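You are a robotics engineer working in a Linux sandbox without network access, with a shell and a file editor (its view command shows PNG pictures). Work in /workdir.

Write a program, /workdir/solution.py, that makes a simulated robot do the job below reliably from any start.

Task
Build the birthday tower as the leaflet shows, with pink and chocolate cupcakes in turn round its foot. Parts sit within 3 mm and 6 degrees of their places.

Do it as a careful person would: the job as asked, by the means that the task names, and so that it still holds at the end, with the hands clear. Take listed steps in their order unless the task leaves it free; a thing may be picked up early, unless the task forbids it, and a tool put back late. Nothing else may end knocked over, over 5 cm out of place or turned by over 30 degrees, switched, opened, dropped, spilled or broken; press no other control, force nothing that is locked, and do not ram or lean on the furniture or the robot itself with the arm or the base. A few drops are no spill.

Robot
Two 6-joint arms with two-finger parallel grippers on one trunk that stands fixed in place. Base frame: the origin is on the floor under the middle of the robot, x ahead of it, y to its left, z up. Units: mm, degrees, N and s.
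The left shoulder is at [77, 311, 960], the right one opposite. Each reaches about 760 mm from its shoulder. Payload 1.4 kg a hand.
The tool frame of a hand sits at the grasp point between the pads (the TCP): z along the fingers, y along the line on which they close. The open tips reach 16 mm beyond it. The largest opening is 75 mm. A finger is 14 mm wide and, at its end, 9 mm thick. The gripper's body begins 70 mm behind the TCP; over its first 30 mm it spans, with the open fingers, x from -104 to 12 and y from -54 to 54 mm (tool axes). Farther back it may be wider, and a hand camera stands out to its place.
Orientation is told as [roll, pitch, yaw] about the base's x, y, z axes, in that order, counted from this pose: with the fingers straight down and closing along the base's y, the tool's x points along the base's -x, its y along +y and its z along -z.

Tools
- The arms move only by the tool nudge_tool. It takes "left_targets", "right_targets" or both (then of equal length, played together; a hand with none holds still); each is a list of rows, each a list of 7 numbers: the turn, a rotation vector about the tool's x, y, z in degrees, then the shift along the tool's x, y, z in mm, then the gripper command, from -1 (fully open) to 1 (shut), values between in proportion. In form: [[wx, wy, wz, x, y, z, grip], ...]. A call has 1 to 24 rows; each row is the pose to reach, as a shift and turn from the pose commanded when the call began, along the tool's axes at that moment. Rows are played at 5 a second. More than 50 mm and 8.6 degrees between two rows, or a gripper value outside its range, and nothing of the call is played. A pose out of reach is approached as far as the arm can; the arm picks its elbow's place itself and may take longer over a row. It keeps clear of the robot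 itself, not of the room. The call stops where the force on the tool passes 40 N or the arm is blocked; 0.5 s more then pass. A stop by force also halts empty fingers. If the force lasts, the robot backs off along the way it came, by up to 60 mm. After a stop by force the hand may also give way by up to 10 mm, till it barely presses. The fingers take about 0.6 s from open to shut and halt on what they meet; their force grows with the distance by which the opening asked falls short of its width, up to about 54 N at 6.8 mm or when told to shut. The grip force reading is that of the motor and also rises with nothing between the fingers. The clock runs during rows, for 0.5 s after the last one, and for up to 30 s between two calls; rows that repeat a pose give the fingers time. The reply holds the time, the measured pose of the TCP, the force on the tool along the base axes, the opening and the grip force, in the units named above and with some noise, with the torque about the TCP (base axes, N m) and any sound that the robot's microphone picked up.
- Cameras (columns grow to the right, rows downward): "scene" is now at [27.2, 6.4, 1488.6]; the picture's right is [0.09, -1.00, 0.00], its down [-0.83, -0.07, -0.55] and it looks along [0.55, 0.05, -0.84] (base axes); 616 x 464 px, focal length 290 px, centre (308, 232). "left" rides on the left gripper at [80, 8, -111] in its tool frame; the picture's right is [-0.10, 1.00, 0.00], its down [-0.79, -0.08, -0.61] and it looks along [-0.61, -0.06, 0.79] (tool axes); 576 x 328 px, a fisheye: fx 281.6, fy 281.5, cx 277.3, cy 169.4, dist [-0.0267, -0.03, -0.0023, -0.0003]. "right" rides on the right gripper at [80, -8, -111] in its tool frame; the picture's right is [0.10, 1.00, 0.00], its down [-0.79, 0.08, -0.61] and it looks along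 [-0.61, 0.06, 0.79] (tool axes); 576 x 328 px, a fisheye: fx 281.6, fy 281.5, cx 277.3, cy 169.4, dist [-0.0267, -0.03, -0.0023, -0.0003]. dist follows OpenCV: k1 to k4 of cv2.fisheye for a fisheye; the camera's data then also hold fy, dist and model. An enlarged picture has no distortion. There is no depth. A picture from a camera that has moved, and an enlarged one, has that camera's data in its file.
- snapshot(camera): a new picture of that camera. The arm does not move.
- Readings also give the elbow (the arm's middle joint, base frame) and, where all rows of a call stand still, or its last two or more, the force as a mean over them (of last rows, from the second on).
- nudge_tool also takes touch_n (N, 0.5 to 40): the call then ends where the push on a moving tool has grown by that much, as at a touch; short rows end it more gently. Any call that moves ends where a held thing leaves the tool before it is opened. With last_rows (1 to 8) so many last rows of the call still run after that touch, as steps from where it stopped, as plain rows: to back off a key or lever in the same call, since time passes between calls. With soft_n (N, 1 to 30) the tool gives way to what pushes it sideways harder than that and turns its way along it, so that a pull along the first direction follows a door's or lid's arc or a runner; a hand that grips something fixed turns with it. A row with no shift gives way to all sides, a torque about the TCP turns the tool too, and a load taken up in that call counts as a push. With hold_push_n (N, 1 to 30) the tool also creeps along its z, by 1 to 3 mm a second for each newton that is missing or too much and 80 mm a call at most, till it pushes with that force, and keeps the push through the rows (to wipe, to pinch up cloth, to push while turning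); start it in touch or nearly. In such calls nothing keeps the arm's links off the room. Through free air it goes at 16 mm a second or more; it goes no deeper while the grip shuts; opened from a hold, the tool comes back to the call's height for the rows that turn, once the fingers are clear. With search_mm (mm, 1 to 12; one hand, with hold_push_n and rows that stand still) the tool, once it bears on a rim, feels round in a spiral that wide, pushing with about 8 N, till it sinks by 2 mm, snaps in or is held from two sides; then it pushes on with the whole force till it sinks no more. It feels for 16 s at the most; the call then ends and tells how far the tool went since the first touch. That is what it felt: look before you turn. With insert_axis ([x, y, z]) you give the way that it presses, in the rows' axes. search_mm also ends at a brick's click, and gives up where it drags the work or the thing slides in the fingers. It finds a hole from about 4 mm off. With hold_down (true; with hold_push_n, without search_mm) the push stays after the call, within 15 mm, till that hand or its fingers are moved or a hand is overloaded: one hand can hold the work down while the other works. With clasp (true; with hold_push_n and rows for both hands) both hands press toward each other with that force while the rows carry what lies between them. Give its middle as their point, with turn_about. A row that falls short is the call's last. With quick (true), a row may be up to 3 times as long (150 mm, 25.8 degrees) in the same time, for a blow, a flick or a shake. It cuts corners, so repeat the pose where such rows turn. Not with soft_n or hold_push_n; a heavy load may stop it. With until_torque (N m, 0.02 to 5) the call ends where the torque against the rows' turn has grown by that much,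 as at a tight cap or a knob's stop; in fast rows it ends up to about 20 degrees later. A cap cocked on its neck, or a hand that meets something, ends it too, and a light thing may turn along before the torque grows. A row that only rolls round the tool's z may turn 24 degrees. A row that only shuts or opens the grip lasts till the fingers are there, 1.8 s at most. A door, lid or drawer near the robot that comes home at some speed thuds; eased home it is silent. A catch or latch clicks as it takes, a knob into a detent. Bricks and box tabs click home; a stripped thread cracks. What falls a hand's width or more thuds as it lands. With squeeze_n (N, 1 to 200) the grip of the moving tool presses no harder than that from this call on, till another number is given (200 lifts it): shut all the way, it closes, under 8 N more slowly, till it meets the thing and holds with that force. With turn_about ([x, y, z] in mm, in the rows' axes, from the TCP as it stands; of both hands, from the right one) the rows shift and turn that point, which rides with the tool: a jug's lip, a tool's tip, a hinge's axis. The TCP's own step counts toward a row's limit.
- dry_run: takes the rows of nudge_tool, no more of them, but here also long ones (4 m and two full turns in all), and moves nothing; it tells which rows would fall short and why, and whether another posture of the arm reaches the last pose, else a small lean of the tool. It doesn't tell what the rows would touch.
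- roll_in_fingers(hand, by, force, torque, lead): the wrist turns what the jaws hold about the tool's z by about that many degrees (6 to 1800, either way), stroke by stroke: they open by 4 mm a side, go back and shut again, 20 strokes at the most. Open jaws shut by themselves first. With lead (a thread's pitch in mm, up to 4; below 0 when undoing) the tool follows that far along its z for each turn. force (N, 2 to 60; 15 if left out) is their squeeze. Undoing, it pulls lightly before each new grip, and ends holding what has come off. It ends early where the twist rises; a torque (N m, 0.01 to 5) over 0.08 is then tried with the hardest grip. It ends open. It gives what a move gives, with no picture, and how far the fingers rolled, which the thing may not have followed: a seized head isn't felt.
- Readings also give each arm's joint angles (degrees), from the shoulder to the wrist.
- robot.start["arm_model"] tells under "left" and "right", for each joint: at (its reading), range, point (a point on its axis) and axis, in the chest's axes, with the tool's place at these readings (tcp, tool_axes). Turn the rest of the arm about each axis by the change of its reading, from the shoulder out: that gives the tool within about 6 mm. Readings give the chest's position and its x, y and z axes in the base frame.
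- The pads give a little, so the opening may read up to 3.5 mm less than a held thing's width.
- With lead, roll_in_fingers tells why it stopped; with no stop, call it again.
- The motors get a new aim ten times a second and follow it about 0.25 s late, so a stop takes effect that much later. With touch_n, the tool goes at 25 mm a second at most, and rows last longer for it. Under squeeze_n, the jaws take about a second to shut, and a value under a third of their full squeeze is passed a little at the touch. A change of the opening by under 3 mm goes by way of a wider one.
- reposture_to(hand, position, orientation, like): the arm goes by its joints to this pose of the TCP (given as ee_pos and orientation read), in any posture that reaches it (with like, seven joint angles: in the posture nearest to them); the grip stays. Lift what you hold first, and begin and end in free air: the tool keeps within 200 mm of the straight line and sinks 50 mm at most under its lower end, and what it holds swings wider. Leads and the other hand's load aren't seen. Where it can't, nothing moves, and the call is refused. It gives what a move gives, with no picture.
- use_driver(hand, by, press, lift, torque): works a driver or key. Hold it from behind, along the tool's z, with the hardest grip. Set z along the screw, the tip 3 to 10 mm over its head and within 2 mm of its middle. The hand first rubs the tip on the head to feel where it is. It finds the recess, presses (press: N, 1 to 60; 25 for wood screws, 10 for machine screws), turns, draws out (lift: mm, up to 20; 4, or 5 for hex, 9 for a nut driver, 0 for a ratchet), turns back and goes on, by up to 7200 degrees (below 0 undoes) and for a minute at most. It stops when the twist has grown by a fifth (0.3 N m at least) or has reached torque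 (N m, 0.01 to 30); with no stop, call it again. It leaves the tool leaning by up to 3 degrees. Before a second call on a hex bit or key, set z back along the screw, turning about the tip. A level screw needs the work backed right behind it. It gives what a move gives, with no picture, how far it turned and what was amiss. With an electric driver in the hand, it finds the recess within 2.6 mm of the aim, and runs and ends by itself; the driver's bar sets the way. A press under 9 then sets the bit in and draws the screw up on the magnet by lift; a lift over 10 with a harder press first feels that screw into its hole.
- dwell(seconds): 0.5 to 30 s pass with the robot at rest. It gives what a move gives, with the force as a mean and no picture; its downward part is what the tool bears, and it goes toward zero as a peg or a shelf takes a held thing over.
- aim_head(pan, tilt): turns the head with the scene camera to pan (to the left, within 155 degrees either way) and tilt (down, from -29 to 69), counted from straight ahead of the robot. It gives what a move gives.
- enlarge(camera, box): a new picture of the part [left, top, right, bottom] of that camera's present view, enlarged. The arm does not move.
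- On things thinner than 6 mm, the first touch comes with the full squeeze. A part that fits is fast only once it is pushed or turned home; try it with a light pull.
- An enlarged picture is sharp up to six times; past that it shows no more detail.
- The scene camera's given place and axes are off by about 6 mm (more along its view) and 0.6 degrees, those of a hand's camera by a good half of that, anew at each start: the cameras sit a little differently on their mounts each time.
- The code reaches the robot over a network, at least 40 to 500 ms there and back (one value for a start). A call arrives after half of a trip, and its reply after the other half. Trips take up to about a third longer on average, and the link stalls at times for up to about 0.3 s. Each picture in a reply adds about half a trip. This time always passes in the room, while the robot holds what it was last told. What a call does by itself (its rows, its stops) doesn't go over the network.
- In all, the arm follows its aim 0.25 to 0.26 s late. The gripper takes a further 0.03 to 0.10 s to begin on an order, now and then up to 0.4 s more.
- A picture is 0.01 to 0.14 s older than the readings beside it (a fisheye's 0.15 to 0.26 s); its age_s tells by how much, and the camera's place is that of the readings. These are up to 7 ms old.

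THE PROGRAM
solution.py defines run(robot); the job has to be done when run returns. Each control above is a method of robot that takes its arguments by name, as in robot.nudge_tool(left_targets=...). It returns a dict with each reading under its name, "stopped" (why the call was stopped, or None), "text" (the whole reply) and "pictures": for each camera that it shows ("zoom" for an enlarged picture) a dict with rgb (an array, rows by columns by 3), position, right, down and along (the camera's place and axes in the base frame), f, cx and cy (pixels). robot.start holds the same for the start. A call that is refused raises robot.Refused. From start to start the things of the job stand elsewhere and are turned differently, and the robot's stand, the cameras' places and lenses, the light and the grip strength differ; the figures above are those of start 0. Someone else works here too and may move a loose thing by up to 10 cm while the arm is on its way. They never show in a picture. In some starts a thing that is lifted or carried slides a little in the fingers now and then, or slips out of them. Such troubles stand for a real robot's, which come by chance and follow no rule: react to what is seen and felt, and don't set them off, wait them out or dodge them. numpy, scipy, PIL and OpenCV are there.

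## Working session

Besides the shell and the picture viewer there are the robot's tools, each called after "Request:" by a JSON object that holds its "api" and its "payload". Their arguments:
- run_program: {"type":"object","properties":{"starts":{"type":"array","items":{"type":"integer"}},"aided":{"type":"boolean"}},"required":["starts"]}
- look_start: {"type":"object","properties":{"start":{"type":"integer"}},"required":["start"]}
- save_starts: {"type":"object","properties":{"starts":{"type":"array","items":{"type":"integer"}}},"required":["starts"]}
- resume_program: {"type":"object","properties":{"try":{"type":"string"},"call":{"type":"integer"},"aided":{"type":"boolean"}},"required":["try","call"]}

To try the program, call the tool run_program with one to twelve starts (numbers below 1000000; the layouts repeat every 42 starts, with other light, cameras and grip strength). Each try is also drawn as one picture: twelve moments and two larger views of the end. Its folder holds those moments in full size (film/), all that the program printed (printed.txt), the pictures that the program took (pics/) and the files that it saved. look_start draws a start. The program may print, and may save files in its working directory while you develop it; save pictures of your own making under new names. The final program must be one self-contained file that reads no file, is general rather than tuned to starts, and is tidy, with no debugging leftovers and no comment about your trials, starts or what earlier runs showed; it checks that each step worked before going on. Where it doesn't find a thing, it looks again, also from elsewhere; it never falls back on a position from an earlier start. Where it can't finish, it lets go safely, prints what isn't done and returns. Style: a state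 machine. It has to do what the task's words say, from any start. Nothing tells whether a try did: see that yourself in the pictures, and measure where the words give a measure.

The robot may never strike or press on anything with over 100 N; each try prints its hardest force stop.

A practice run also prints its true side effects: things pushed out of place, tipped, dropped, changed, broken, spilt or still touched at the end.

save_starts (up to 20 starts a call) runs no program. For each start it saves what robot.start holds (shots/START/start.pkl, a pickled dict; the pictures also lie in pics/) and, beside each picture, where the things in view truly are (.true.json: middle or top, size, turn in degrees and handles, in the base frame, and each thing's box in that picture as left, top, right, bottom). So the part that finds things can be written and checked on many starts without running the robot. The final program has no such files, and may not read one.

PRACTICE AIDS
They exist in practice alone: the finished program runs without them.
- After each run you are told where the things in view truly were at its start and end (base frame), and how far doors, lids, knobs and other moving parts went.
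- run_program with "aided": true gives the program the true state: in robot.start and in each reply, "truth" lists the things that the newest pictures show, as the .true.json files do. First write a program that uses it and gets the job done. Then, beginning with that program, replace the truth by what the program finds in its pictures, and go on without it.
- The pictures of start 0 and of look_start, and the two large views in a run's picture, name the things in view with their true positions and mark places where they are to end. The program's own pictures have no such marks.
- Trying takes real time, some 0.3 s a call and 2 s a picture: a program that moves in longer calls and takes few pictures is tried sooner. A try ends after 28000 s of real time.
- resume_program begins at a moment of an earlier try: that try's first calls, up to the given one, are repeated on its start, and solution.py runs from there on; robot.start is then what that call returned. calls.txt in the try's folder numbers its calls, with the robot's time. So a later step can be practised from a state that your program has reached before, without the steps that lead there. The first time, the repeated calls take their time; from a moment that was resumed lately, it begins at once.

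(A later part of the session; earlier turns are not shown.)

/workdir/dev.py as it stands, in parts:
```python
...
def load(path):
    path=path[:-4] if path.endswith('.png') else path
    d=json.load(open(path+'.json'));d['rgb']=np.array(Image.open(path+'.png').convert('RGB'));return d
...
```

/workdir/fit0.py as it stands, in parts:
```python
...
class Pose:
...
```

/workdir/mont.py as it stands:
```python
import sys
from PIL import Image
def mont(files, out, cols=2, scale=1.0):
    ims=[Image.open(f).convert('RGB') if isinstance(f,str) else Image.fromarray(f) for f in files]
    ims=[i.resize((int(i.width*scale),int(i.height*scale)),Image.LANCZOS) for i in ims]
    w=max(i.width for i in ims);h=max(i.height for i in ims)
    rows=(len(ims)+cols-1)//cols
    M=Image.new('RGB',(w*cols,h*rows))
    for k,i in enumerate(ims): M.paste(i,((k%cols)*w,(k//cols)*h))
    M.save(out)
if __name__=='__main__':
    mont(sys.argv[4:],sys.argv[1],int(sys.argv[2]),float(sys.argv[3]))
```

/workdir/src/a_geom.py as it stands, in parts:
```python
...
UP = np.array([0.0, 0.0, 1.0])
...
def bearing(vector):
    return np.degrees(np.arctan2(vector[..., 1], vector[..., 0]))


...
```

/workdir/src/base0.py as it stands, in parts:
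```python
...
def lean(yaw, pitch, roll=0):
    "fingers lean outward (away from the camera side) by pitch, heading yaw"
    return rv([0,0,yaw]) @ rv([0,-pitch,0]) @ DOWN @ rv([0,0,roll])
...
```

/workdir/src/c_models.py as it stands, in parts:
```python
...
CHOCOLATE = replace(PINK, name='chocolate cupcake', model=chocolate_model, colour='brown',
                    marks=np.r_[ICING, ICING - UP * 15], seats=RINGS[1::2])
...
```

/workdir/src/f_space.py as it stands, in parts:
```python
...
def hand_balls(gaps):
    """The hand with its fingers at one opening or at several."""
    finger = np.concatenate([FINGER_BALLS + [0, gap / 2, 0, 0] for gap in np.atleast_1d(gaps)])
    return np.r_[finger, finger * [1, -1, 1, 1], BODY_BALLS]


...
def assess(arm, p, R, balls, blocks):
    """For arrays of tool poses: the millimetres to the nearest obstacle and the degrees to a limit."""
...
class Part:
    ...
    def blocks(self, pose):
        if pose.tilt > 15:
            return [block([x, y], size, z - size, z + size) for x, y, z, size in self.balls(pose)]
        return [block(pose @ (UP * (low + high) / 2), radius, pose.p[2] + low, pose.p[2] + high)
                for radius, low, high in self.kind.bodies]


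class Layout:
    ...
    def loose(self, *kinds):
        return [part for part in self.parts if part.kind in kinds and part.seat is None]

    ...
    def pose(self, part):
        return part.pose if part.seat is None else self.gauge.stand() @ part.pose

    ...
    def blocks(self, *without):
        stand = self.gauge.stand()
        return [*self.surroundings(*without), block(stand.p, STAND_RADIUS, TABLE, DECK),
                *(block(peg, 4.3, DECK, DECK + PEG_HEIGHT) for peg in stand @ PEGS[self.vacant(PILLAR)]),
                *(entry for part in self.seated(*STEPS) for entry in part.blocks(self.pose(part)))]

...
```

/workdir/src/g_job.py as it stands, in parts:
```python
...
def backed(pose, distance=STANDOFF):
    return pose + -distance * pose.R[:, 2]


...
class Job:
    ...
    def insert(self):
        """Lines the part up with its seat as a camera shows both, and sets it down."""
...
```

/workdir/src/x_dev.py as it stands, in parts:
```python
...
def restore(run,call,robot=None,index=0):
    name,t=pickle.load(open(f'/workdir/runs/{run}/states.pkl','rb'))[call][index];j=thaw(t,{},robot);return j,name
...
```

```bash
cd /workdir; export OMP_NUM_THREADS=1; cat > tmp/far.py <<'E'
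import sys;sys.path.insert(0,'/workdir')
from devlib import *
j,n=restore('052_start22',396,None,0);arm=j.arms['left'];part=j.layout.loose(CHOCOLATE)[0];blocks=j.layout.blocks(part)
k=arm.kinematics;print(arm.base,k.points,k.wrist,j.gauge.state[:12])
flat=(k.points-k.base)@[1j,0,1];print(abs(np.diff(flat[1:5])))
for waist in (22,26):
 for pitch in (45,50,53,56,59,62):
  row=[]
  for depth in (5,9,12):
    h=bearing(part.pose.p-arm.base)
    tool=Pose(part.pose.p+UP*waist,lean(h,pitch))@Pose(-depth*UP)
    st=[tool,backed(tool),tool+UP*59]
    p,R=np.array([s.p for s in st]),np.array([s.R for s in st])
    clear,room=assess(arm,p,R,hand_balls(CHOCOLATE.gaps),blocks)
    row.append('%5.1f %s'%(clear.min(),(room+16).round(0)))
  print(waist,pitch,*row,sep=' | ')
E
python tmp/far.py; python - <<'E'
import glob,json,numpy as np,re
for s in range(20):
    t=json.load(open(glob.glob(f'/workdir/shots/{s}/pics/000_scene.true.json')[0]))
    t=t if isinstance(t,list) else t.get('things',t)
    c=np.array([x.get('centre',x.get('middle')) for x in t if 'cupcake' in x['name']])
    print(s,round(np.hypot(c[:,0]-57,c[:,1]-311).max()),end='; ')
E
```

```text
[ 60.  300.1 919.1] [[  60.    300.1   919.1 ]
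 [  79.98  300.1   960.  ]
 [  79.99  300.1  1223.99]
 [ 324.99  300.1  1284.  ]
 [ 324.99  300.1  1209.96]
 [ 324.99  300.1  1209.96]] [ -44.05    0.06 -166.3 ] [ 0.01  0.52  0.4  -2.89  0.3   3.33 -9.18  1.2  -0.04  0.13 -1.03 -0.  ]
[263.99 252.24  74.04]
22 | 45 |   9.3 [-11.  31. -15.] |  12.1 [ -9.  33. -13.] |  14.3 [ -7.  35. -11.]
22 | 50 |   9.6 [12. 46. -0.] |  12.2 [18. 47. 12.] |  14.1 [21. 48. 16.]
22 | 53 |   4.7 [25. 52. 23.] |   7.1 [29. 54. 26.] |   8.9 [31. 55. 28.]
22 | 56 |  -3.4 [33. 57. 33.] |  -1.2 [36. 59. 35.] |   0.5 [38. 60. 37.]
22 | 59 | -11.5 [39. 62. 39.] |  -9.5 [42. 64. 41.] |  -7.9 [43. 65. 43.]
22 | 62 | -19.6 [44. 66. 45.] | -17.7 [46. 67. 47.] | -16.3 [48. 68. 48.]
26 | 45 |  13.3 [-11.  31. -15.] |  16.1 [ -9.  33. -13.] |  18.3 [ -8.  34. -12.]
26 | 50 |  13.6 [12. 46. -0.] |  16.2 [18. 47. 11.] |  18.1 [21. 48. 15.]
26 | 53 |   8.7 [26. 52. 23.] |  11.1 [29. 54. 26.] |  12.9 [31. 55. 28.]
26 | 56 |   0.6 [34. 57. 32.] |   2.8 [36. 59. 35.] |   4.5 [38. 60. 36.]
26 | 59 |  -7.5 [39. 62. 39.] |  -5.5 [42. 64. 41.] |  -3.9 [43. 65. 43.]
26 | 62 | -15.6 [44. 66. 45.] | -13.7 [46. 67. 47.] | -12.3 [48. 69. 48.]
0 634; 1 498; 2 557; 3 611; 4 612; 5 545; 6 574; 7 647; 8 643; 9 644; 10 580; 11 590; 12 593; 13 559; 14 607; 15 580; 16 611; 17 610; 18 567; 19 592; 
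```

```bash
cd /workdir; cat > tmp/gp.py <<'E'
import sys,glob,re,numpy as np
D=[]
for run in sorted(sum([glob.glob('/workdir/runs/'+a+'_*') for a in sys.argv[1:]],[])):
    g=None;row=[]
    for l in open(run+'/notes.txt'):
        w=l.split()
        if len(w)<4:continue
        if w[2]=='plan':soft='cupcake' in l
        if w[2]=='gap' and soft:g=float(w[3])
        if w[2]=='held' and g:row.append('%.1f>%.1f'%(g,float(w[-1])));D.append(float(w[-1])-g);g=None
    print(run[-11:],*row)
print(len(D),np.percentile(D,[0,1,5,50,95,100]))
E
python tmp/gp.py 051 052; cat src/x_sq.py
```

```text
051_start43 39.4>36.5 38.8>38.8 40.5>40.5 39.6>39.6 39.9>39.9 40.3>40.3 39.2>39.2 40.3>40.3
051_start50 39.4>39.4 38.9>38.9 39.6>39.6 40.3>40.3 39.5>39.5 37.5>37.5 39.3>39.3 40.0>40.0
051_start52 39.1>39.1 39.3>39.3 39.6>39.6 38.6>38.6 39.1>39.1 40.4>40.4 39.3>39.3 39.6>39.6
051_start53 38.9>38.9 38.2>38.2 39.8>39.8 39.7>39.7 39.4>39.4 39.3>39.5 40.4>40.5 39.6>39.6
051_start54 39.7>39.7 39.2>39.2 40.2>40.2 40.4>40.4 39.6>39.6 39.4>39.4 40.2>40.2 38.0>38.0
051_start56 38.9>38.9 39.0>39.0 39.9>39.9 40.3>40.3 40.4>40.4 39.5>39.5 39.7>39.7 40.2>40.2
051_start57 39.5>39.5 39.6>39.6 40.0>40.0 40.5>40.4 39.2>39.3 39.4>39.4 40.4>40.4 39.3>39.3
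051_start58 38.8>38.8 39.2>39.2 40.1>40.1 39.6>39.6 39.2>39.2 39.1>39.1 37.3>37.3 40.0>40.0
051_start59 39.5>39.5 39.5>39.5 40.5>40.5 39.7>39.7 39.4>39.4 39.7>39.7 39.7>39.7 40.1>40.1
051_start60 39.7>39.7 39.0>39.0 39.6>39.6 40.2>40.2 37.2>37.1 39.6>39.6 39.6>39.6 39.7>39.7
052_start20 39.6>39.6 39.5>39.4 40.5>40.5 39.5>39.5 37.9>37.9 40.7>36.7 40.7>40.7 39.3>39.3
052_start21 40.8>40.8 39.4>39.4 39.5>39.5 39.4>39.4 38.1>38.1 40.5>40.5 39.0>31.9 39.5>39.5
052_start22 41.2>41.2 39.6>39.6 40.2>40.2 39.5>39.5 40.5>40.5 39.5>39.5 39.9>39.9
052_start23 40.0>40.0 39.0>39.0 39.4>39.4 39.0>39.0 37.9>37.9 39.7>39.7 39.7>39.7 40.1>40.1
052_start24 40.2>40.2 38.9>38.9 40.4>40.4 40.6>40.6 40.3>40.3 40.4>40.4 41.6>37.5 39.2>39.2
052_start25 37.7>37.7 40.3>40.3 39.4>39.2 39.7>39.7 39.5>39.5 39.9>39.7 40.1>40.1 38.4>38.4
052_start26 39.3>39.7 39.3>39.5 39.8>39.8 40.2>40.2 40.2>40.3 39.2>39.2 39.4>39.4 37.9>37.9
052_start27 40.9>40.9 39.4>39.4 39.4>39.4 39.5>39.5 40.5>40.5 39.3>39.7 40.7>40.7 40.2>40.2
052_start28 39.8>39.8 40.2>40.2 39.2>39.2 39.7>39.7 39.7>39.7 39.5>39.5 39.5>39.5 39.4>39.4
052_start29 39.4>39.4 40.4>40.4 39.0>39.0 39.8>39.8 37.6>37.6 39.1>39.1 40.5>40.5 40.3>40.3
159 [-7.1   -4.042 -0.1    0.     0.     0.4  ]
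WAYS={f'{g}:{q}':[(g,200),(0,q)] for g in (46.5,47.5,48.5,49.5,50.5,56.5,57.5,58.5,59.5) for q in (3,)}
TRIALS=108
def experiment(j):
    st=j.survey;j.arms['right'].calibrated=True;first=True
    st=j.survey();j.calibrate();j.survey()
    arm=j.use('left');L=j.layout;dents={k:0 for k in WAYS};n=0;ways=cycle(WAYS)
    for part in sorted(L.loose(PINK,CHOCOLATE),key=lambda p:p.pose.p[0]):
        kind=part.kind
        if n>=TRIALS or min(dents.values())>=2:break
        try:
            fam=holds(kind)[1];tools=[part.pose@h for h in fam]
            pick=merit(arm,[[t,backed(t),t+UP*kind.lift] for t in tools],kind.gaps,L.blocks(part))-awkwardness(arm,tools)
            hold=fam[pick.argmax()]
            arm.set_gap(kind.gaps[1]);j.travel(arm,backed(part.pose@hold))
            view=arm.look(part.pose@kind.middle,70)
            s=best_sighting(view,kind.model,sweep(view,kind.model,part.pose,22,2,(0,)),[8,8,3,0.3,0.3,10])
            note('CUP',kind.name,part.pose.p,s.share,part.pose.step_to(s.pose)[:3])
            if s.share<0.45:continue
            part.pose=Pose(s.pose.p,part.pose.R);tool=part.pose@hold
            arm.move(backed(tool,12),tool,speed=70);arm.settle(tool,tolerance=1.0)
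            for rep in range(27):
                if n>=TRIALS or min(dents.values())>=2:break
                w=next(k for k in ways if dents[k]<2);n+=1;log=[];t0=CALLS[1]
                def lg():log.extend((round(arm.gap,1),round(arm.squeeze,1)))
                for g,sq in WAYS[w]:arm.set_gap(g,sq);lg()
                t=CALLS[1]-t0
                arm.read(j.robot.dwell(seconds=2));lg()
                dent=arm.gap+arm.squeeze/0.9<39.8
                note('TRY',w,'%.1f'%t,*log,'DENT'*int(dent))
                if dent:dents[w]+=1;break
            arm.set_gap(kind.gaps[1]);arm.move(backed(arm.pose),speed=50)
        except Setback as e:
            note('SETBACK',e);arm.set_gap(kind.gaps[1])
            with suppress(Setback):arm.move(arm.pose+UP*30)
```

```bash
cd /workdir; wc -l src/*.py; cat mk.sh; cat src/d_robot.py
```

```text
   172 src/a_geom.py
   184 src/b_view.py
    74 src/base0.py
   251 src/c_models.py
   274 src/d_robot.py
    66 src/e_find.py
   286 src/f_space.py
   701 src/g_job.py
    18 src/x_cal.py
    94 src/x_dev.py
    60 src/x_exp1.py
    14 src/x_exp2.py
    42 src/x_fric.py
     6 src/x_skip.py
    34 src/x_sq.py
     2 src/x_t.py
  2278 total
cd /workdir && cat src/[a-k]_*.py src/x_dev.py $1 > solution.py && python -m py_compile solution.py && python -m pyflakes solution.py 2>/dev/null | grep -v -e redefinition -e experiment
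# ---------------------------------------------------------------- cameras and arms

class Setback(Exception):
    """A step didn't work as planned; it may be tried again."""


class Gauge:
    """A Kalman filter over the errors of the joints, shoulders and camera mounts, and the stand's place."""

    JOINTS = {'left': slice(0, 6), 'right': slice(18, 24)}
    SHOULDERS = {'left': slice(6, 12), 'right': slice(24, 30)}
    MOUNTS = {'left': slice(12, 18), 'right': slice(30, 36), 'scene': slice(36, 42)}
    STAND = slice(42, 45)
    JOINT_SCATTER = 0.08

    def __init__(self):
        arm = [1.5, 1.5, 1.5, 3, 3, 3] + [5, 4, 3, 0.4, 0.7, 0.01] + [2.2, 2.2, 6, 0.3, 0.3, 0.3]
        self.spread = np.diag(np.square(arm + arm + [5, 5, 9, 0.6, 0.6, 0.6] + [100, 100, 45]))
        self.state = np.zeros(len(self.spread))

    def stand(self, state=None):
        x, y, yaw = (self.state if state is None else state)[self.STAND]
        return upright(x, y, DECK, yaw)

    def shift_stand(self, pose, doubt):
        self.state[self.STAND] = [*pose.p[:2], pose.yaw]
        self.spread[self.STAND, self.STAND] += np.eye(3) * doubt ** 2

    def learn(self, misfit, information, joints=None):
        """Takes in one sighting; misfit(state) is the step from the expected pose to the seen one."""
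        state = self.state
        for _ in range(3):
            miss = misfit(state)
            slope = np.array([miss - misfit(state + d) for d in np.eye(len(state)) * 1e-3]).T / 1e-3
            noise = np.linalg.inv(information + np.eye(6) * 1e-4) + np.diag([0.2] * 3 + [0.05] * 3) ** 2
            if joints:
                noise += slope[:, joints] @ slope[:, joints].T * self.JOINT_SCATTER ** 2
            gain = self.spread @ slope.T @ np.linalg.inv(slope @ self.spread @ slope.T + noise)
            state = self.state + gain @ (miss + slope @ (state - self.state))
        self.state, self.spread = state, self.spread - gain @ slope @ self.spread
        if joints:
            self.spread[joints, joints] += np.eye(6) * 0.02 ** 2


class Camera:
    NARROWEST = 110     # pixels that an enlarged picture spans at the least

    def __init__(self, robot, gauge, name, picture):
        self.robot, self.gauge, self.name = robot, gauge, name
        self.lens, self.cast = picture, colour_cast(picture)
        self.mount = camera_pose(picture)

    def eye(self, state=None):
        errors = (self.gauge.state if state is None else state)[Gauge.MOUNTS[self.name]]
        return self.mount @ Pose().moved(errors)

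    def look(self, centres, radius):
        """An enlarged view of the balls of this radius round the given points."""
        points = np.reshape(centres, (-1, 1, 3)) + radius * np.r_[np.eye(3), -np.eye(3)]
        pixels = to_pixels(self.lens, self.eye().inv() @ points.reshape(-1, 3))
        frame = np.array(self.lens['rgb'].shape[1::-1])
        low, high = np.clip([pixels.min(0), pixels.max(0)], 0, frame)
        size = np.minimum(np.clip((high - low).max(), self.NARROWEST, 420), frame)
        corner = np.clip((low + high - size) / 2, 0, frame - size)
        reply = self.robot.enlarge(camera=self.name, box=[int(v) for v in (*corner, *(corner + size))])
        return View(reply['pictures']['zoom'], self.eye(), self.cast)

    def panorama(self):
        """The whole table in one sharp view, stitched from enlargements of evened brightness."""
        tile = np.array(self.lens['rgb'].shape[1::-1]) // 4
        corner = (to_pixels(self.lens, self.eye().inv() @ [480, -30, TABLE + 30]) - tile * [1.5, 1]).astype(int)
        boxes = [np.r_[corner + tile * [i, j], corner + tile * [i + 1, j + 1]] for j in range(2) for i in range(3)]
        pictures = [self.robot.enlarge(camera=self.name, box=box.tolist())['pictures']['zoom'] for box in boxes]
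        tiles = [picture['rgb'].astype(np.float32) + 1 for picture in pictures]
        for k in (0, 2, 3, 4, 5):
            seam = tiles[k - 3][-1] / tiles[k][0] if k > 2 else tiles[1][:, -(k > 0)] / tiles[k][:, -(k == 0)]
            tiles[k] *= np.median(seam)
        rgb = np.vstack([np.hstack(tiles[:3]), np.hstack(tiles[3:])])
        return View({**pictures[0], 'rgb': rgb}, self.eye(), self.cast)

    def learn_stand(self, sighting):
        seen = sighting.outline.view.pose.inv() @ sighting.pose
        self.gauge.learn(lambda state: self.gauge.stand(state).step_to(self.eye(state) @ seen),
                         sighting.information, Gauge.JOINTS.get(self.name))


class Arm(Camera):
    """An arm with its camera. Poses are true ones: joint errors and friction are made up for."""

    FRICTION = np.array([0.24, 0.72, 0.62, 0.5, 0.45, 0.33])    # degrees that a moving joint trails
    BACKLASH = np.array([0.13, 0.05, 0.05, 0.07, 0.03, 0.07])
    GIVE = np.degrees(1e-3 / np.array([80.0, 80, 80, 10, 10, 10]))    # degrees per N mm
    OPENING = 75.0
    NARROWEST = 300

    def __init__(self, robot, gauge, name):
        super().__init__(robot, gauge, name, robot.start['pictures'][name])
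        self.kinematics = Kinematics(robot.start['arm_model'][name], np.array(robot.start['chest position']))
        self.base = self.kinematics.base
        self.motors, self.play, self.sag, self.friction = None, np.zeros(6), np.zeros(6), self.FRICTION
        self.grip, self.load, self.calibrated = -1.0, None, False
        self.shunned = []       # poses at which something went wrong
        self.read(robot.start)
        self.command = self.reading
        self.mount = self.reading.inv() @ self.mount

    def read(self, reply):
        turn = Rotation.from_euler('xyz', reply[self.name + '_orientation'], degrees=True).as_matrix()
        self.reading = Pose(reply[self.name + '_ee_pos'], turn @ FINGERS_DOWN)
        self.gap = reply[self.name + '_finger_gap']
        motors = self.kinematics.joints(self.reading)
        if self.motors is not None:
            self.play = np.clip(self.play + motors - self.motors, -self.BACKLASH, self.BACKLASH)
        self.motors = motors

    def joints(self, state=None):
        return self.motors - self.play + (self.gauge.state if state is None else state)[Gauge.JOINTS[self.name]]

    def shoulder(self, state=None):
        """The slight displacement of the whole arm."""
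        errors = (self.gauge.state if state is None else state)[Gauge.SHOULDERS[self.name]]
        return Pose(self.base).moved(errors) @ Pose(-self.base)

    def solve(self, p, R):
        back = self.shoulder().inv()
        return self.kinematics.solve(back @ p, back.R @ R)

    @property
    def pose(self):
        return self.shoulder() @ self.kinematics.tool(self.joints())

    def eye(self, state=None):
        return self.shoulder(state) @ self.kinematics.tool(self.joints(state)) @ super().eye(state)

    def look(self, centres, radius):
        view = super().look(centres, radius)
        for side in (-1, 1):
            view.cover(self.pose @ ((FINGER_HULL + [0, self.gap / 2, 0]) * [1, side, 1]))
        return view

    def learn_fingers(self):
        """Finds where the camera sits from the open fingertips; False if they don't stand out."""
        model, tool = fingers_model(self.gap), self.pose
        view = super().look(tool @ [[0, -40, 10], [0, 40, 10]], 18)
        outline = Outline(view, model, tool)
        shifts = (grid(9, 1) + UP * np.arange(-18, 19, 3)[:, None, None]).reshape(-1, 3) @ view.pose.R.T
        guess = tool + shifts[outline.match(tool @ outline.points + shifts[:, None], 3).argmax()]
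        sighting = Sighting(view, model, guess, [5, 5, 9, 0.3, 0.3, 0.3], (6, 4, 3), tool)
        if sighting.share < 0.6:
            return False
        seen = view.pose.inv() @ sighting.pose
        self.gauge.learn(lambda state: tool.step_to(tool @ Camera.eye(self, state) @ seen), sighting.information)
        return True

    def droop(self, joints):
        """How far the joints must be led to bear the carried load, which is (weight, place in the tool)."""
        if self.load is None:
            return np.zeros(6)
        tool, points, axes = self.kinematics.chain(joints)
        return self.GIVE * (np.cross(axes, tool @ self.load[1] - points) @ UP) * self.load[0]

    def send(self, aims):
        """Plays a list of commanded joint angles, in rows short enough for the robot."""
        poses, last = [], self.command
        for aim in aims:
            step = last.step_to(self.kinematics.tool(aim))
            count = int(max(norm(step[:3]) / 48, norm(step[3:]) / 8.3)) + 1
            poses += [last.moved(step * (k + 1) / count) for k in range(count)]
            last = poses[-1]
        for first in range(0, len(poses), 24):
            batch = poses[first:first + 24]
            moves = [self.command.inv() @ pose for pose in batch]
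            rows = [[*map(float, rotvec(m.R)), *map(float, m.p), float(self.grip)] for m in moves]
            self.command = batch[-1]
            trouble = self.play_rows(rows)
            if trouble:
                raise Setback(f'the {self.name} arm was held up: {trouble}')

    def play_rows(self, rows, **options):
        """Returns what kept the arm from following the rows, if anything did."""
        reply = self.robot.nudge_tool(**{self.name + '_targets': rows}, **options)
        self.read(reply)
        miss = self.kinematics.tool(self.motors + self.droop(self.motors)).step_to(self.command)
        trouble = reply['stopped'] or (norm(miss[:3]) > 45 or norm(miss[3:]) > 12) and 'out of reach'
        if trouble:
            note('trouble', trouble, miss, len(rows), self.motors)
            self.sag = np.zeros(6)
        if reply['stopped'] or 'out of reach' in reply['text']:
            self.command = self.reading
        return trouble

    def follow(self, path, free=True):
        """Runs through true joint angles, leading each joint by its friction the way it moves."""
        start = self.joints()
        anchor, way, aims = start.copy(), np.zeros(6), []
        short = np.abs(np.subtract(path, start)).max(0) < 1.5
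        self.friction = np.where(short, self.friction, (2 * self.friction + self.FRICTION) / 3)
        for index, joints in enumerate(path):
            ahead = path[min(index + 1, len(path) - 1)]
            moving = abs(ahead - anchor) > 0.06
            way[moving], anchor[moving] = np.sign(ahead - anchor)[moving], ahead[moving]
            lead = self.sag + self.droop(joints)
            if not index:
                aims.append(self.motors + lead + 0.8 * self.friction * way)
            travel = joints - start - self.play + (self.BACKLASH + self.friction) * way
            aims.append(self.motors + lead + travel * abs(way))
        self.send(aims)
        if free:
            lag = abs(way) * (aims[-1] - self.motors - lead - self.friction * way)
            self.sag += np.where(short, 0.3, 0.5) * lag
            self.friction = np.clip(self.friction + 0.3 * short * lag * way, 0.3 * self.FRICTION, 1.5 * self.FRICTION)

    def move(self, *goals, speed=180.0, free=True):
        """Goes through these poses in straight, eased moves."""
        path, start = [], self.pose
        for goal in goals:
            step = start.step_to(goal)
            seconds = max(norm(step[:3]) / speed, norm(step[3:]) / 28)
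            if seconds > 0.004 or goal is goals[-1]:
                ticks = np.linspace(0, 1, int(5 * seconds) + 3)[1:]
                joints, room = self.solve(*between(start, goal, ticks ** 2 * (3 - 2 * ticks)))
                if room.min() < -8:
                    raise Setback(f'the {self.name} arm cannot reach there')
                path, start = path + list(joints), goal
        self.follow(path, free)

    def settle(self, goal, point=ORIGIN, tolerance=0.8):
        """Brings a point of the tool to its goal, moving the few joints that do it most surely."""
        goal, weights = self.shoulder().inv() @ goal, np.array([1, 1, 0.6, 0.7, 0.7, 0.4])
        for patience in 1.12 ** np.arange(10):
            joints = self.joints()
            tool, points, axes = self.kinematics.chain(joints)
            miss = weights * np.r_[goal @ point - tool @ point, tool.step_to(goal)[3:]]
            if norm(miss[:3]) < tolerance * patience and norm(miss[3:]) < patience:
                return
            slope = weights[:, None] * np.c_[np.radians(np.cross(axes, tool @ point - points)), axes].T
            scatter = np.full(6, 0.1)
            scatter[2] = 0.12 / np.sin(np.radians(np.clip(joints[2] - Kinematics.STRAIGHT, 15, 90))) ** 2
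            options = []
            for subset in range(1, 64):
                used = slope * (subset >> np.arange(6) & 1)
                turn = np.linalg.lstsq(used, miss, rcond=None)[0]
                cost = ((miss - used @ turn) ** 2).sum() + ((scatter * used) ** 2).sum() + 0.05 * turn @ turn
                options.append((cost, turn))
            turn = min(options, key=lambda option: option[0])[1]
            count = int(abs(turn).max() / 0.5) + 2
            self.follow(joints + turn * np.arange(1, count + 1)[:, None] / count)
        raise Setback(f'the {self.name} hand does not come to rest in its place')

    def set_gap(self, gap, squeeze=200):
        self.grip = 1 - 2 * gap / self.OPENING
        self.play_rows([[0] * 6 + [self.grip]] * 2, squeeze_n=squeeze)

    def wait(self):
        """Gives the fingers time to come to rest."""
        self.read(self.robot.dwell(seconds=1))

    def grips(self, kind):
        """Whether the shut fingers have a part of this kind between them."""
        return -3.5 - 14 * kind.soft < self.gap - kind.width < 3

    def relax(self):
        """Stops pushing on whatever the hand bears against."""
        self.send([self.motors + self.sag + self.droop(self.joints())])

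    def rehome(self, pose):
        """Goes to a pose in free air by an absolute command, from which later rows are counted."""
        joints = self.kinematics.joints(pose)
        angles = Rotation.from_matrix(pose.R @ FINGERS_DOWN).as_euler('xyz', degrees=True)
        self.read(self.robot.reposture_to(hand=self.name, position=pose.p.tolist(), orientation=angles.tolist(),
                                          like=np.insert(joints, 2, 0).tolist()))
        self.command, self.sag = pose, np.zeros(6)
```

```bash
cd /workdir; sed -n 1,420p src/g_job.py
```

```text
# ---------------------------------------------------------------- the job

STANDOFF = 50.0         # an empty hand pauses this far back along its fingers
CAKE_STANDOFF = 72.0
HOVER = 12.0            # a carried part pauses this far over the mouth of its seat
SQUEEZE = -3.0          # the least merit that a grip may have when no better one is left
SECTOR = 62.0           # rings this far round from the arm's side of the stand are in easy reach


def backed(pose, distance=STANDOFF):
    return pose + -distance * pose.R[:, 2]


def withdrawn(tool, kind):
    """Where the open hand is clear of the part that it has set down."""
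    return tool @ Pose([-25, 0, 0]) if kind is CAKE else backed(tool)


def levelled(tool):
    """The same tool pose with one finger straight over the other."""
    return Pose(tool.p, swing(tool.R[:, 1] * np.sign(tool.R[2, 1])) @ tool.R)


def pitch_on(held):
    """How far the fingers lean forward when the part that they hold like this is upright."""
    return np.degrees(np.arctan2(-held.R[0, 2], -held.R[2, 2]))


def holds(kind, fallen=False):
    """The ways to grip a part, as lists of tool poses in its frame that differ only in heading."""
    if kind is CAKE:
        return [[Pose(UP * kind.waist, lean(heading, pitch, roll)) @ Pose([-66.5, 0, 0]) for heading in range(0, 360, 5)]
                for roll in (90, -90) for pitch in range(60, 86, 5)]
    depth = max(5 if kind.soft else 2, fallen * (17 - 0.9 * (kind.lying @ (UP * kind.waist))[2]))
    return [[Pose(UP * kind.waist, lean(heading, pitch)) @ Pose(-depth * UP) for heading in range(0, 360, 9)]
            for pitch in ([*range(50, 76, 5), *range(-55, -29, 5)] if fallen else range(20, 51, 5))]


def awkwardness(arm, tools):
    """Small costs for a hand twisted out of the arm's plane, a straight elbow, and a pose that has failed."""
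    p, R = np.array([tool.p for tool in tools]), np.array([tool.R for tool in tools])
    headings = bearing(np.where(abs(R[:, 2:, 1]) > 0.7, R[..., 2], np.cross(R[..., 1], UP)))
    cost = 0.02 * abs(wrap(headings - bearing(p - arm.base))) + 0.1 * np.clip(65 - arm.solve(p, R)[0][:, 2], 0, 40)
    for failed in arm.shunned:
        cost += 2 * (norm(p - failed.p, axis=1) < 90) * (norm(rotvec(R @ failed.R.T), axis=1) < 12)
    return cost


class Job:
    """The state machine: each state is a method that returns the next one."""

    PATIENCE = 70       # states that may pass without another part being seated

    def __init__(self, robot):
        self.robot, self.gauge, self.pans = robot, Gauge(), cycle((0, 10, -10))
        self.arms = {name: Arm(robot, self.gauge, name) for name in ('left', 'right')}
        self.layout, self.scene, self.berth, self.parked = Layout(self.gauge), None, None, set()
        self.step, self.arm, self.turning = STEPS[0], None, None
        self.part = self.seat = self.hold = self.held = None
        self.aligned = 0    # how often the stand was turned to suit the cake
        self.strikes = 0    # setbacks with the part that is in the hand

    def run(self, state=None):
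        state, most, idle = state or self.survey, 0, 0
        while state and idle < self.PATIENCE:
            try:
                mark(self, state)
                state = state()
            except (Setback, self.robot.Refused) as setback:
                print(f'Setback: {setback}.')
                note('SETBACK', setback)
                state = self.survey if state == self.recover else self.recover
            seated = len(self.layout.seated(*STEPS))
            most, idle = max(most, seated), 0 if seated > most else idle + 1
        self.finish()

    # ---- moves

    def travel(self, arm, goal):
        balls = hand_balls(arm.gap)
        if self.held and arm is self.arm:
            balls = np.r_[balls, self.part.balls(self.held)]
        way, margin = route(arm, goal, balls, self.layout.airspace())
        self.parked.discard(arm)
        arm.move(*way, speed=70 if margin < 10 else 130 if self.held else 200)

    def park(self, *arms):
        for arm in arms:
            side = np.sign(arm.base[1])
            pose, laden = Pose([240, 540 * side, 1020], lean(45 * side, 15)), self.held and arm is self.arm
            if arm not in self.parked and not arm.load:
                if self.layout.fixtures:
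                    self.travel(arm, pose)
                if not laden:
                    arm.rehome(pose)
                self.parked.add(arm)

    def use(self, name):
        self.park(*(arm for arm in self.arms.values() if arm.name != name))
        self.arm = self.arms[name]
        return self.arm

    def face(self, arm, centre, heading, pitch, height, distance):
        """Takes the hand to a clear pose like this one before a point; False if there is none."""
        side = np.sign(arm.base[1])
        poses = [Pose(centre * [1, 1, 0] + UP * (height + rise) - (distance + back) * radial(heading + twist),
                      lean(heading + twist, pitch))
                 for twist in (0, 15 * side, 30 * side) for back in range(0, 180, 20) for rise in (0, 30, 60)]
        clear, room = assess(arm, np.array([pose.p for pose in poses]), np.array([pose.R for pose in poses]),
                             hand_balls(arm.gap), self.layout.blocks())
        fit = np.flatnonzero((clear > 40) & (room > 8))
        if len(fit):
            self.travel(arm, poses[fit[0]])
        return len(fit) > 0

    # ---- looks

    def missing(self, kind):
        """How many parts of a kind are neither seated, nor seen, nor in the hand."""
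        return len(self.layout.vacant(kind)) - len(self.layout.loose(kind)) - bool(self.held and self.part.kind is kind)

    def find_loose(self, view, kind, upset):
        """Adds the missing parts that a view shows as they were laid out or, if need be, anywhere and anyhow."""
        layout, missing, fallen = self.layout, self.missing(kind), []
        places = WORKSPACE[norm((WORKSPACE - self.gauge.stand().p)[:, :2], axis=1) > STAND_RADIUS + 10]
        found = spot(view, kind, places + UP * kind.rest) if missing else []
        if missing and layout.fixtures and (upset or len(found) < missing):
            if kind is CAKE:
                fallen = spot(view, kind, np.r_[layout.floor() + UP * kind.plunge, layout.seat(kind, 0).p + grid(20, 4)])
            else:
                fallen = spot(view, kind, layout.floor()) + spot(view, kind, layout.floor(), fallen=True)
            note('fallen', *[(round(s.share, 2), round(s.met.mean(), 2), s.pose.p.round().tolist(), round(s.pose.tilt)) for s in fallen])
            for sighting in fallen:
                sighting.share = min(sighting.share - 0.1, sighting.met.mean() + 0.1)
        note('survey', kind.name, missing, *[(round(s.share, 2), s.pose.p.round().tolist()) for s in found])
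        for sighting in distinct(view, kind, [s for s in found + fallen if layout.is_new(s.pose @ kind.middle)])[:missing]:
            pose = sighting.pose if sighting in fallen else upright(*sighting.pose.p[:2], kind.rest, sighting.pose.yaw)
            layout.parts.append(Part(kind, pose, upset=sighting in fallen))

    def sight_stand(self, camera, view, reach=0, turns=(0,), least=0.45):
        """Fits the stand near where it is believed to be, and learns from the fit."""
        guess, slack, model = self.gauge.stand(), [30, 30, 30, 6, 6, 10], self.layout.among_seated(stand_model)
        self.layout.hide(view, self.layout.loose(*STEPS))
        guesses = sweep(view, model, guess, reach, 4, turns, 4) if reach else [guess]
        sighting = best_sighting(view, model, guesses, slack, (20, 14, 10, 8, 6, 4, 3) if reach else (10, 7, 5))
        sighting = Sighting(view, model, sighting.pose, slack)
        note('stand', camera.name, sighting.share, guess.step_to(sighting.pose))
        if sighting.share < least:
            raise Setback('the stand is not where it was')
        camera.learn_stand(sighting)
        return sighting.pose

    def find_stand(self, view):
        """Finds the stand in the head's view, wherever it has got to."""
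        known, doubt = self.gauge.stand(), 21 if self.layout.seated(*STEPS) else 45
        stand = spot_stand(view, self.layout.among_seated(stand_model), known.yaw, doubt)
        if not stand:
            raise Setback('the stand is not to be seen')
        note('survey stand', stand.share, known.step_to(stand.pose))
        if norm((stand.pose.p - known.p)[:2]) > 6 or abs(wrap(stand.pose.yaw - known.yaw)) > 2:
            self.gauge.shift_stand(stand.pose, 50)
        self.scene.learn_stand(stand)
        view.pose = self.scene.eye()

    # ---- states

    def survey(self):
        """Finds the stand and the loose parts with the head's camera, and checks the seated ones."""
        layout = self.layout
        self.park(*self.arms.values())
        if not layout.fixtures:
            self.robot.aim_head(pan=next(self.pans), tilt=55)
            self.scene = Camera(self.robot, self.gauge, 'scene', self.robot.snapshot(camera='scene')['pictures']['scene'])
        view = self.scene.panorama()
        self.find_stand(view)
        if self.held:
            hide_arm(view, self.arm)
            view.cover(self.part.kind.hull(self.arm.pose @ self.held))
        layout.parts = [part for part in layout.parts if part.seat is None or not layout.is_gone(view, part)]
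        upset = [kind for kind in STEPS if self.missing(kind) or any(part.upset for part in layout.loose(kind))]
        layout.parts = layout.seated(*STEPS)
        for kinds in ((PILLAR, CAKE, CANDLE), (PINK, CHOCOLATE)):
            layout.hide(view, layout.parts)
            for kind in kinds:
                self.find_loose(view, kind, kind in upset)
                if not layout.fixtures and self.missing(kind) and (self.strikes < 3 or not layout.loose(kind)):
                    raise Setback(f'a {kind.name} is not to be seen')
        if not self.part and all(map(layout.loose, STEPS)):
            layout.note_fixtures(view, View(self.scene.lens, view.pose, self.scene.cast))
            note('counter', layout.fixtures['counter'])
            self.berth = layout.berth()
        if self.held:
            return self.carry
        if not self.arms['right'].calibrated:
            return self.calibrate
        return self.search if self.step and self.missing(self.step) else self.choose

    def calibrate(self):
        """Shows the stand to a hand's camera from several sides, and from over the hand's parts."""
        arm = self.use(next(name for name, arm in self.arms.items() if not arm.calibrated))
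        centre, side = self.gauge.stand().p, np.sign(arm.base[1])
        parts = np.mean([part.pose.p for part in self.layout.parts if part.kind.hand == arm.name], 0)
        ahead, across = bearing(centre - arm.base), bearing(centre - parts)
        views = [(ahead, 20, 910, 60), (ahead - 45 * side, 35, 880, 60), (ahead + 40 * side, 30, 890, 60),
                 (ahead, 20, 860, 190), (across, 20, 910, 230)]
        for index, view in enumerate(views):
            if self.face(arm, centre, *view):
                self.sight_stand(arm, arm.look(centre, 125), 24 if index else 48, (0,) if index else range(-6, 7, 3))
            if not index and not arm.learn_fingers():
                raise Setback(f'the {arm.name} fingertips do not stand out')
        arm.calibrated = True
        note(self.gauge.state)
        return self.survey if self.arms['right'].calibrated else self.calibrate

    def search(self):
        """Looks with the hands' cameras where the head cannot see; ends the job if no part is left to go on with."""
        kind, stand = self.step, self.gauge.stand().p
        for name in sorted(self.arms, key=lambda name: name != kind.hand):
            side = np.sign(self.arms[name].base[1])
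            for centre in stand + [[110, 50 * side, 0], [200, 280 * side, 0], [0, 280 * side, 0]]:
                if self.missing(kind) and self.face(self.use(name), centre, bearing(centre - self.arm.base), 5, 960, 170):
                    view = self.arm.look(centre, 260)
                    self.layout.hide(view, self.layout.parts)
                    self.find_loose(view, kind, True)
        return self.choose if self.layout.loose(kind) else None

    def choose(self):
        """Decides on the next move of the leaflet's steps; after each step all is looked over."""
        layout = self.layout
        kind = next((kind for kind in STEPS if layout.vacant(kind)), None)
        if kind is not self.step or kind and not layout.loose(kind):
            self.step = kind
            return self.survey
        if kind is None:
            return None
        self.turning = None if layout.strays(*STEPS) else self.plan_turn(kind)
        self.use('left' if self.turning else kind.hand)
        if self.turning:
            return self.turn
        self.plan_transfer(kind)
        return self.fetch_cake if kind is CAKE else self.fetch

    def ring_angles(self, rings):
        """How far round these rings lie from the side of the stand that faces the left arm."""
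        stand = self.gauge.stand()
        return wrap(stand.yaw + bearing(rings) - bearing(self.arms['left'].base - stand.p))

    def plan_turn(self, kind):
        """The empty ring by which to move the stand and the angle to turn it by, if that is called for."""
        layout = self.layout
        rings = np.concatenate([flavour.seats[layout.vacant(flavour)] for flavour in (PINK, CHOCOLATE)])
        angles = self.ring_angles(rings)
        handles = np.flatnonzero(abs(angles) <= SECTOR + 8)
        if not len(handles):
            return None
        if kind is PILLAR:
            if layout.seated(PILLAR) or norm(self.berth - self.gauge.stand().p) < 35:
                return None
            return rings[abs(angles).argmin()], 0.0
        wanted = self.ring_angles(kind.seats[layout.vacant(kind)])
        if len(rings) == 1 and layout.loose(CAKE):
            turns = [goal - angles[0] for goal in range(-45, 46, 5)]
            *worth, now = (plan[0] for plan in self.plan_cake(*turns, 0))
            eased = np.convolve(np.pad(worth, 2, 'wrap'), np.ones(5) / 5, 'valid') - 0.003 * np.abs(turns)
            self.aligned += 1
            if now < eased.max() - 0.7 * self.aligned or abs(angles[0]) > SECTOR:
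                return rings[0], turns[eased.argmax()]
            return None
        if (abs(wanted) <= SECTOR).any() and len(handles) > 1:
            return None

        def worth(option):
            beyond = np.sort(np.maximum(abs(wrap(wanted + option[1])) - 47, 0))[:2]
            return -beyond.sum() - 0.5 * beyond[0] - 0.05 * abs(option[1])

        return max(((rings[handle], goal - angles[handle]) for handle in handles for goal in range(-60, 61, 5)), key=worth)

    def turn(self):
        """Grips an empty ring and slides or turns the stand by it."""
        arm, (ring, angle), stand = self.arm, self.turning, self.gauge.stand()
        goal = upright(*self.berth, stand.yaw + angle)
        stages = [Pose(*stage) for stage in zip(*between(stand, goal, np.linspace(0, 1, int(abs(angle) / 12) + 2)))]
        options = [(twist, pitch) for twist in range(-40, 41, 10) for pitch in range(10, 41, 10)]
        grips = [Pose(ring + UP * 1.5, lean(bearing(-ring) + twist, pitch)) @ Pose([-3, 0, -16]) for twist, pitch in options]
        fixed = self.layout.surroundings()[1:]
        worth = np.minimum(
            merit(arm, [[stand @ grip + UP * 8, backed(stand @ grip)] for grip in grips], 62, self.layout.blocks()),
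            merit(arm, [[stage @ grip for stage in stages] + [backed(goal @ grip)] for grip in grips], 62, fixed))
        best = (worth - np.abs(options) @ [0.02, 0.03] - awkwardness(arm, [stand @ grip for grip in grips]) / 2).argmax()
        note('turn', ring, angle, goal.p, options[best], worth[best])
        if worth[best] < SQUEEZE:
            raise Setback('the stand cannot be turned from here')
        grip = grips[best]
        arm.set_gap(62)
        self.travel(arm, backed(stand @ grip))
        stand = self.sight_stand(arm, arm.look(stand.p, 125), 8)
        arm.move(stand @ grip + UP * 7, speed=70)
        arm.settle(stand @ grip, tolerance=1.5)
        arm.set_gap(0)
        note('ring gap', arm.gap)
        if abs(arm.gap - 48) > 4:
            raise Setback('the fingers missed the ring')
        grip = stand.inv() @ arm.pose
        try:
            ticks = np.linspace(0, 1, int(max(abs(angle) / 4, norm(goal.p - stand.p) / 8)) + 4)[1:]
            path = [Pose(*stage) @ grip for stage in zip(*between(stand, goal, ticks ** 2 * (3 - 2 * ticks)))]
            arm.follow([arm.solve(pose.p, pose.R)[0] for pose in path], free=False)
            arm.relax()
        finally:
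            arm.set_gap(62)
            self.gauge.shift_stand(arm.pose @ grip.inv(), 10)
        note('lag', goal.step_to(self.gauge.stand()))
        arm.move(backed(arm.pose + UP * 10), speed=70)
        self.sight_stand(arm, arm.look(self.gauge.stand().p, 125), 40, range(-24, 25, 4))
        return self.choose

    def rate_places(self, kind, tools, blocks):
        """The merit and the cost of setting down a part with each of these tool poses."""
        arm = self.arms[kind.hand]
        stations = [[tool, withdrawn(tool, kind), tool + UP * (kind.plunge + HOVER)] for tool in tools]
        worth, cost = merit(arm, stations, kind.gaps, blocks), awkwardness(arm, tools)
        if kind is CAKE:
            eye, stand = self.scene.eye().p, self.gauge.stand().p
            for point, weight in ((stand + CAKE.seats[0] + CAKE.middle, 0.1), (stand, 0.03)):
                cost += [weight * max(95 - forearm_gap(arm, tool, eye, point), 0) if fit > -10 else 0
                         for tool, fit in zip(tools, worth)]
        return worth, cost

    def plan_cake(self, *turns):
        """For each of these turns of the stand, the best grip on the cake: its worth, merit and pose."""
        arm, layout, stand = self.arms['right'], self.layout, self.gauge.stand()
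        part, seat = layout.loose(CAKE)[0], Pose(stand.p + CAKE.seats[0])
        blocks, best, rated = layout.blocks(part), [(-np.inf,)] * len(turns), {}
        for family in holds(CAKE):
            picks, side = [part.pose @ hold for hold in family], np.sign(family[0].R[2, 1])
            dip = np.degrees(np.arcsin(-family[0].R[2, 2]))
            pick = merit(arm, [[tool, backed(tool, CAKE_STANDOFF), tool + UP * 60] for tool in picks], 15 + dip, blocks)
            if side not in rated:
                rated[side] = np.array(self.rate_places(CAKE, [seat @ levelled(hold) for hold in family], blocks))
            cost = 0.15 * dip + awkwardness(arm, picks) / 2
            for index, quarter in product(range(len(turns)), range(4)):
                shift = round((stand.yaw + turns[index]) / 5) + 18 * quarter
                place, extra = np.roll(rated[side], -shift, 1)
                both = np.minimum(pick, place + 2)
                worth = np.minimum(both, 7) - cost - extra / 2
                if worth.max() > best[index][0]:
                    best[index] = worth.max(), both[worth.argmax()], family[worth.argmax()]
        return best

    def choose_seat(self, kind):
        """Pillars and candles go in from the far side; cupcakes leave empty rings to turn the stand by."""
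        layout, seats = self.layout, self.layout.vacant(kind)
        for stray in layout.strays(kind):
            return min(seats, key=lambda seat: norm(layout.seat(kind, seat).p - stray.pose.p))
        if not kind.soft:
            return max(seats, key=lambda seat: norm(layout.seat(kind, seat).p - self.arm.base))
        angles = dict(zip(seats, abs(self.ring_angles(kind.seats[seats]))))
        near = [seat for seat in seats if angles[seat] <= SECTOR] or seats
        return min(near, key=lambda seat: (((seat + 1) % 4 in seats) + ((seat - 1) % 4 in seats), angles[seat]))

    def plan_transfer(self, kind):
        """Chooses a part, a seat and a grip that suits both."""
        arm, layout, self.seat = self.arm, self.layout, self.choose_seat(kind)
        fallen = [part for part in layout.loose(kind) if part.fallen]
        parts, seat = (layout.strays(kind) or fallen)[:1] or layout.loose(kind), layout.seat(kind, self.seat)
        if kind is PILLAR and parts[0].fallen and parts[0].pose.R[:, 2] @ (parts[0].pose.p - arm.base) < 0:
            parts[0].pose = parts[0].pose @ Pose(UP * kind.height, rot([180, 0, 0]))

        def blindness(tools, pose, blocks):
            eyes = np.array([backed(tool) @ arm.mount.p for tool in tools])
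            return 6 * hiddenness(eyes, pose @ np.outer([0.3, 1, 1.7], kind.middle), blocks)

        def rate_seating(family):
            if kind.soft and parts[0].fallen:
                return 8, 0.05 * abs(pitch_on(family[0].inv()))
            tools, blocks = [seat @ hold for hold in family], layout.blocks(*layout.strays(kind)[:1])
            room, cost = self.rate_places(kind, tools, blocks)
            cost += blindness(tools, seat, blocks) + 0.2 * abs(pitch_on(family[0].inv()) - kind.pitch)
            return room[(room - cost).argmax()], cost[(room - cost).argmax()]

        def options():
            for family in holds(kind, parts[0].fallen):
                place, extra = rate_seating(family)
                for part in parts:
                    tools, blocks = [part.pose @ hold for hold in family], layout.blocks(part)
                    pick = merit(arm, [[tool, backed(tool), tool + UP * kind.lift] for tool in tools], kind.gaps, blocks)
                    cost = awkwardness(arm, tools) + blindness(tools, part.pose, blocks) + 0.01 * part.pose.p[0]
                    best = (pick - cost).argmax()
                    both = min(pick[best], place)
                    yield both - cost[best] - extra + 3 * min(both, 0), both, family[best], part

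        choices = [(*self.plan_cake(0)[0], parts[0])] if kind is CAKE else options()
        _, room, self.hold, self.part = max(choices, key=lambda choice: choice[0])
        note('plan', kind.name, self.part.pose.p, self.seat, room, pitch_on(self.hold.inv()))
        if room < (0 if self.part.fallen and not kind.soft else SQUEEZE):
            self.give_up(f'no grip on a {kind.name} has room')

    def give_up(self, reason):
        """Leaves the chosen part for now; a place that disappoints again and again is not tried any more."""
        self.layout.misses.append(self.part.pose @ self.part.kind.middle)
        raise Setback(reason)

    def take(self, held):
        """Notes that the part is in the hand now, at this pose."""
        self.layout.parts.remove(self.part)
        self.held, self.strikes = held, 0

    def fetch(self):
        """Looks at the part from close by, grips it and lifts it out."""
        arm, part, kind = self.arm, self.part, self.part.kind
        if part.fallen:
            self.layout.misses.append(part.pose @ kind.middle)
        arm.set_gap(kind.gaps[1])
        self.travel(arm, backed(part.pose @ self.hold))
        view = arm.look(part.pose @ kind.middle, 70)
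        guesses = sweep(view, kind.model, part.pose, 22, 2, range(-15, 16, 5) if part.fallen else (0,))
        sighting = best_sighting(view, kind.model, guesses, LEANING if part.upset else [8, 8, 3, 0.3, 0.3, 10])
        note('part', sighting.share, part.pose.step_to(sighting.pose))
        if sighting.share < 0.45:
            self.give_up(f'the {kind.name} is not where it was')
```

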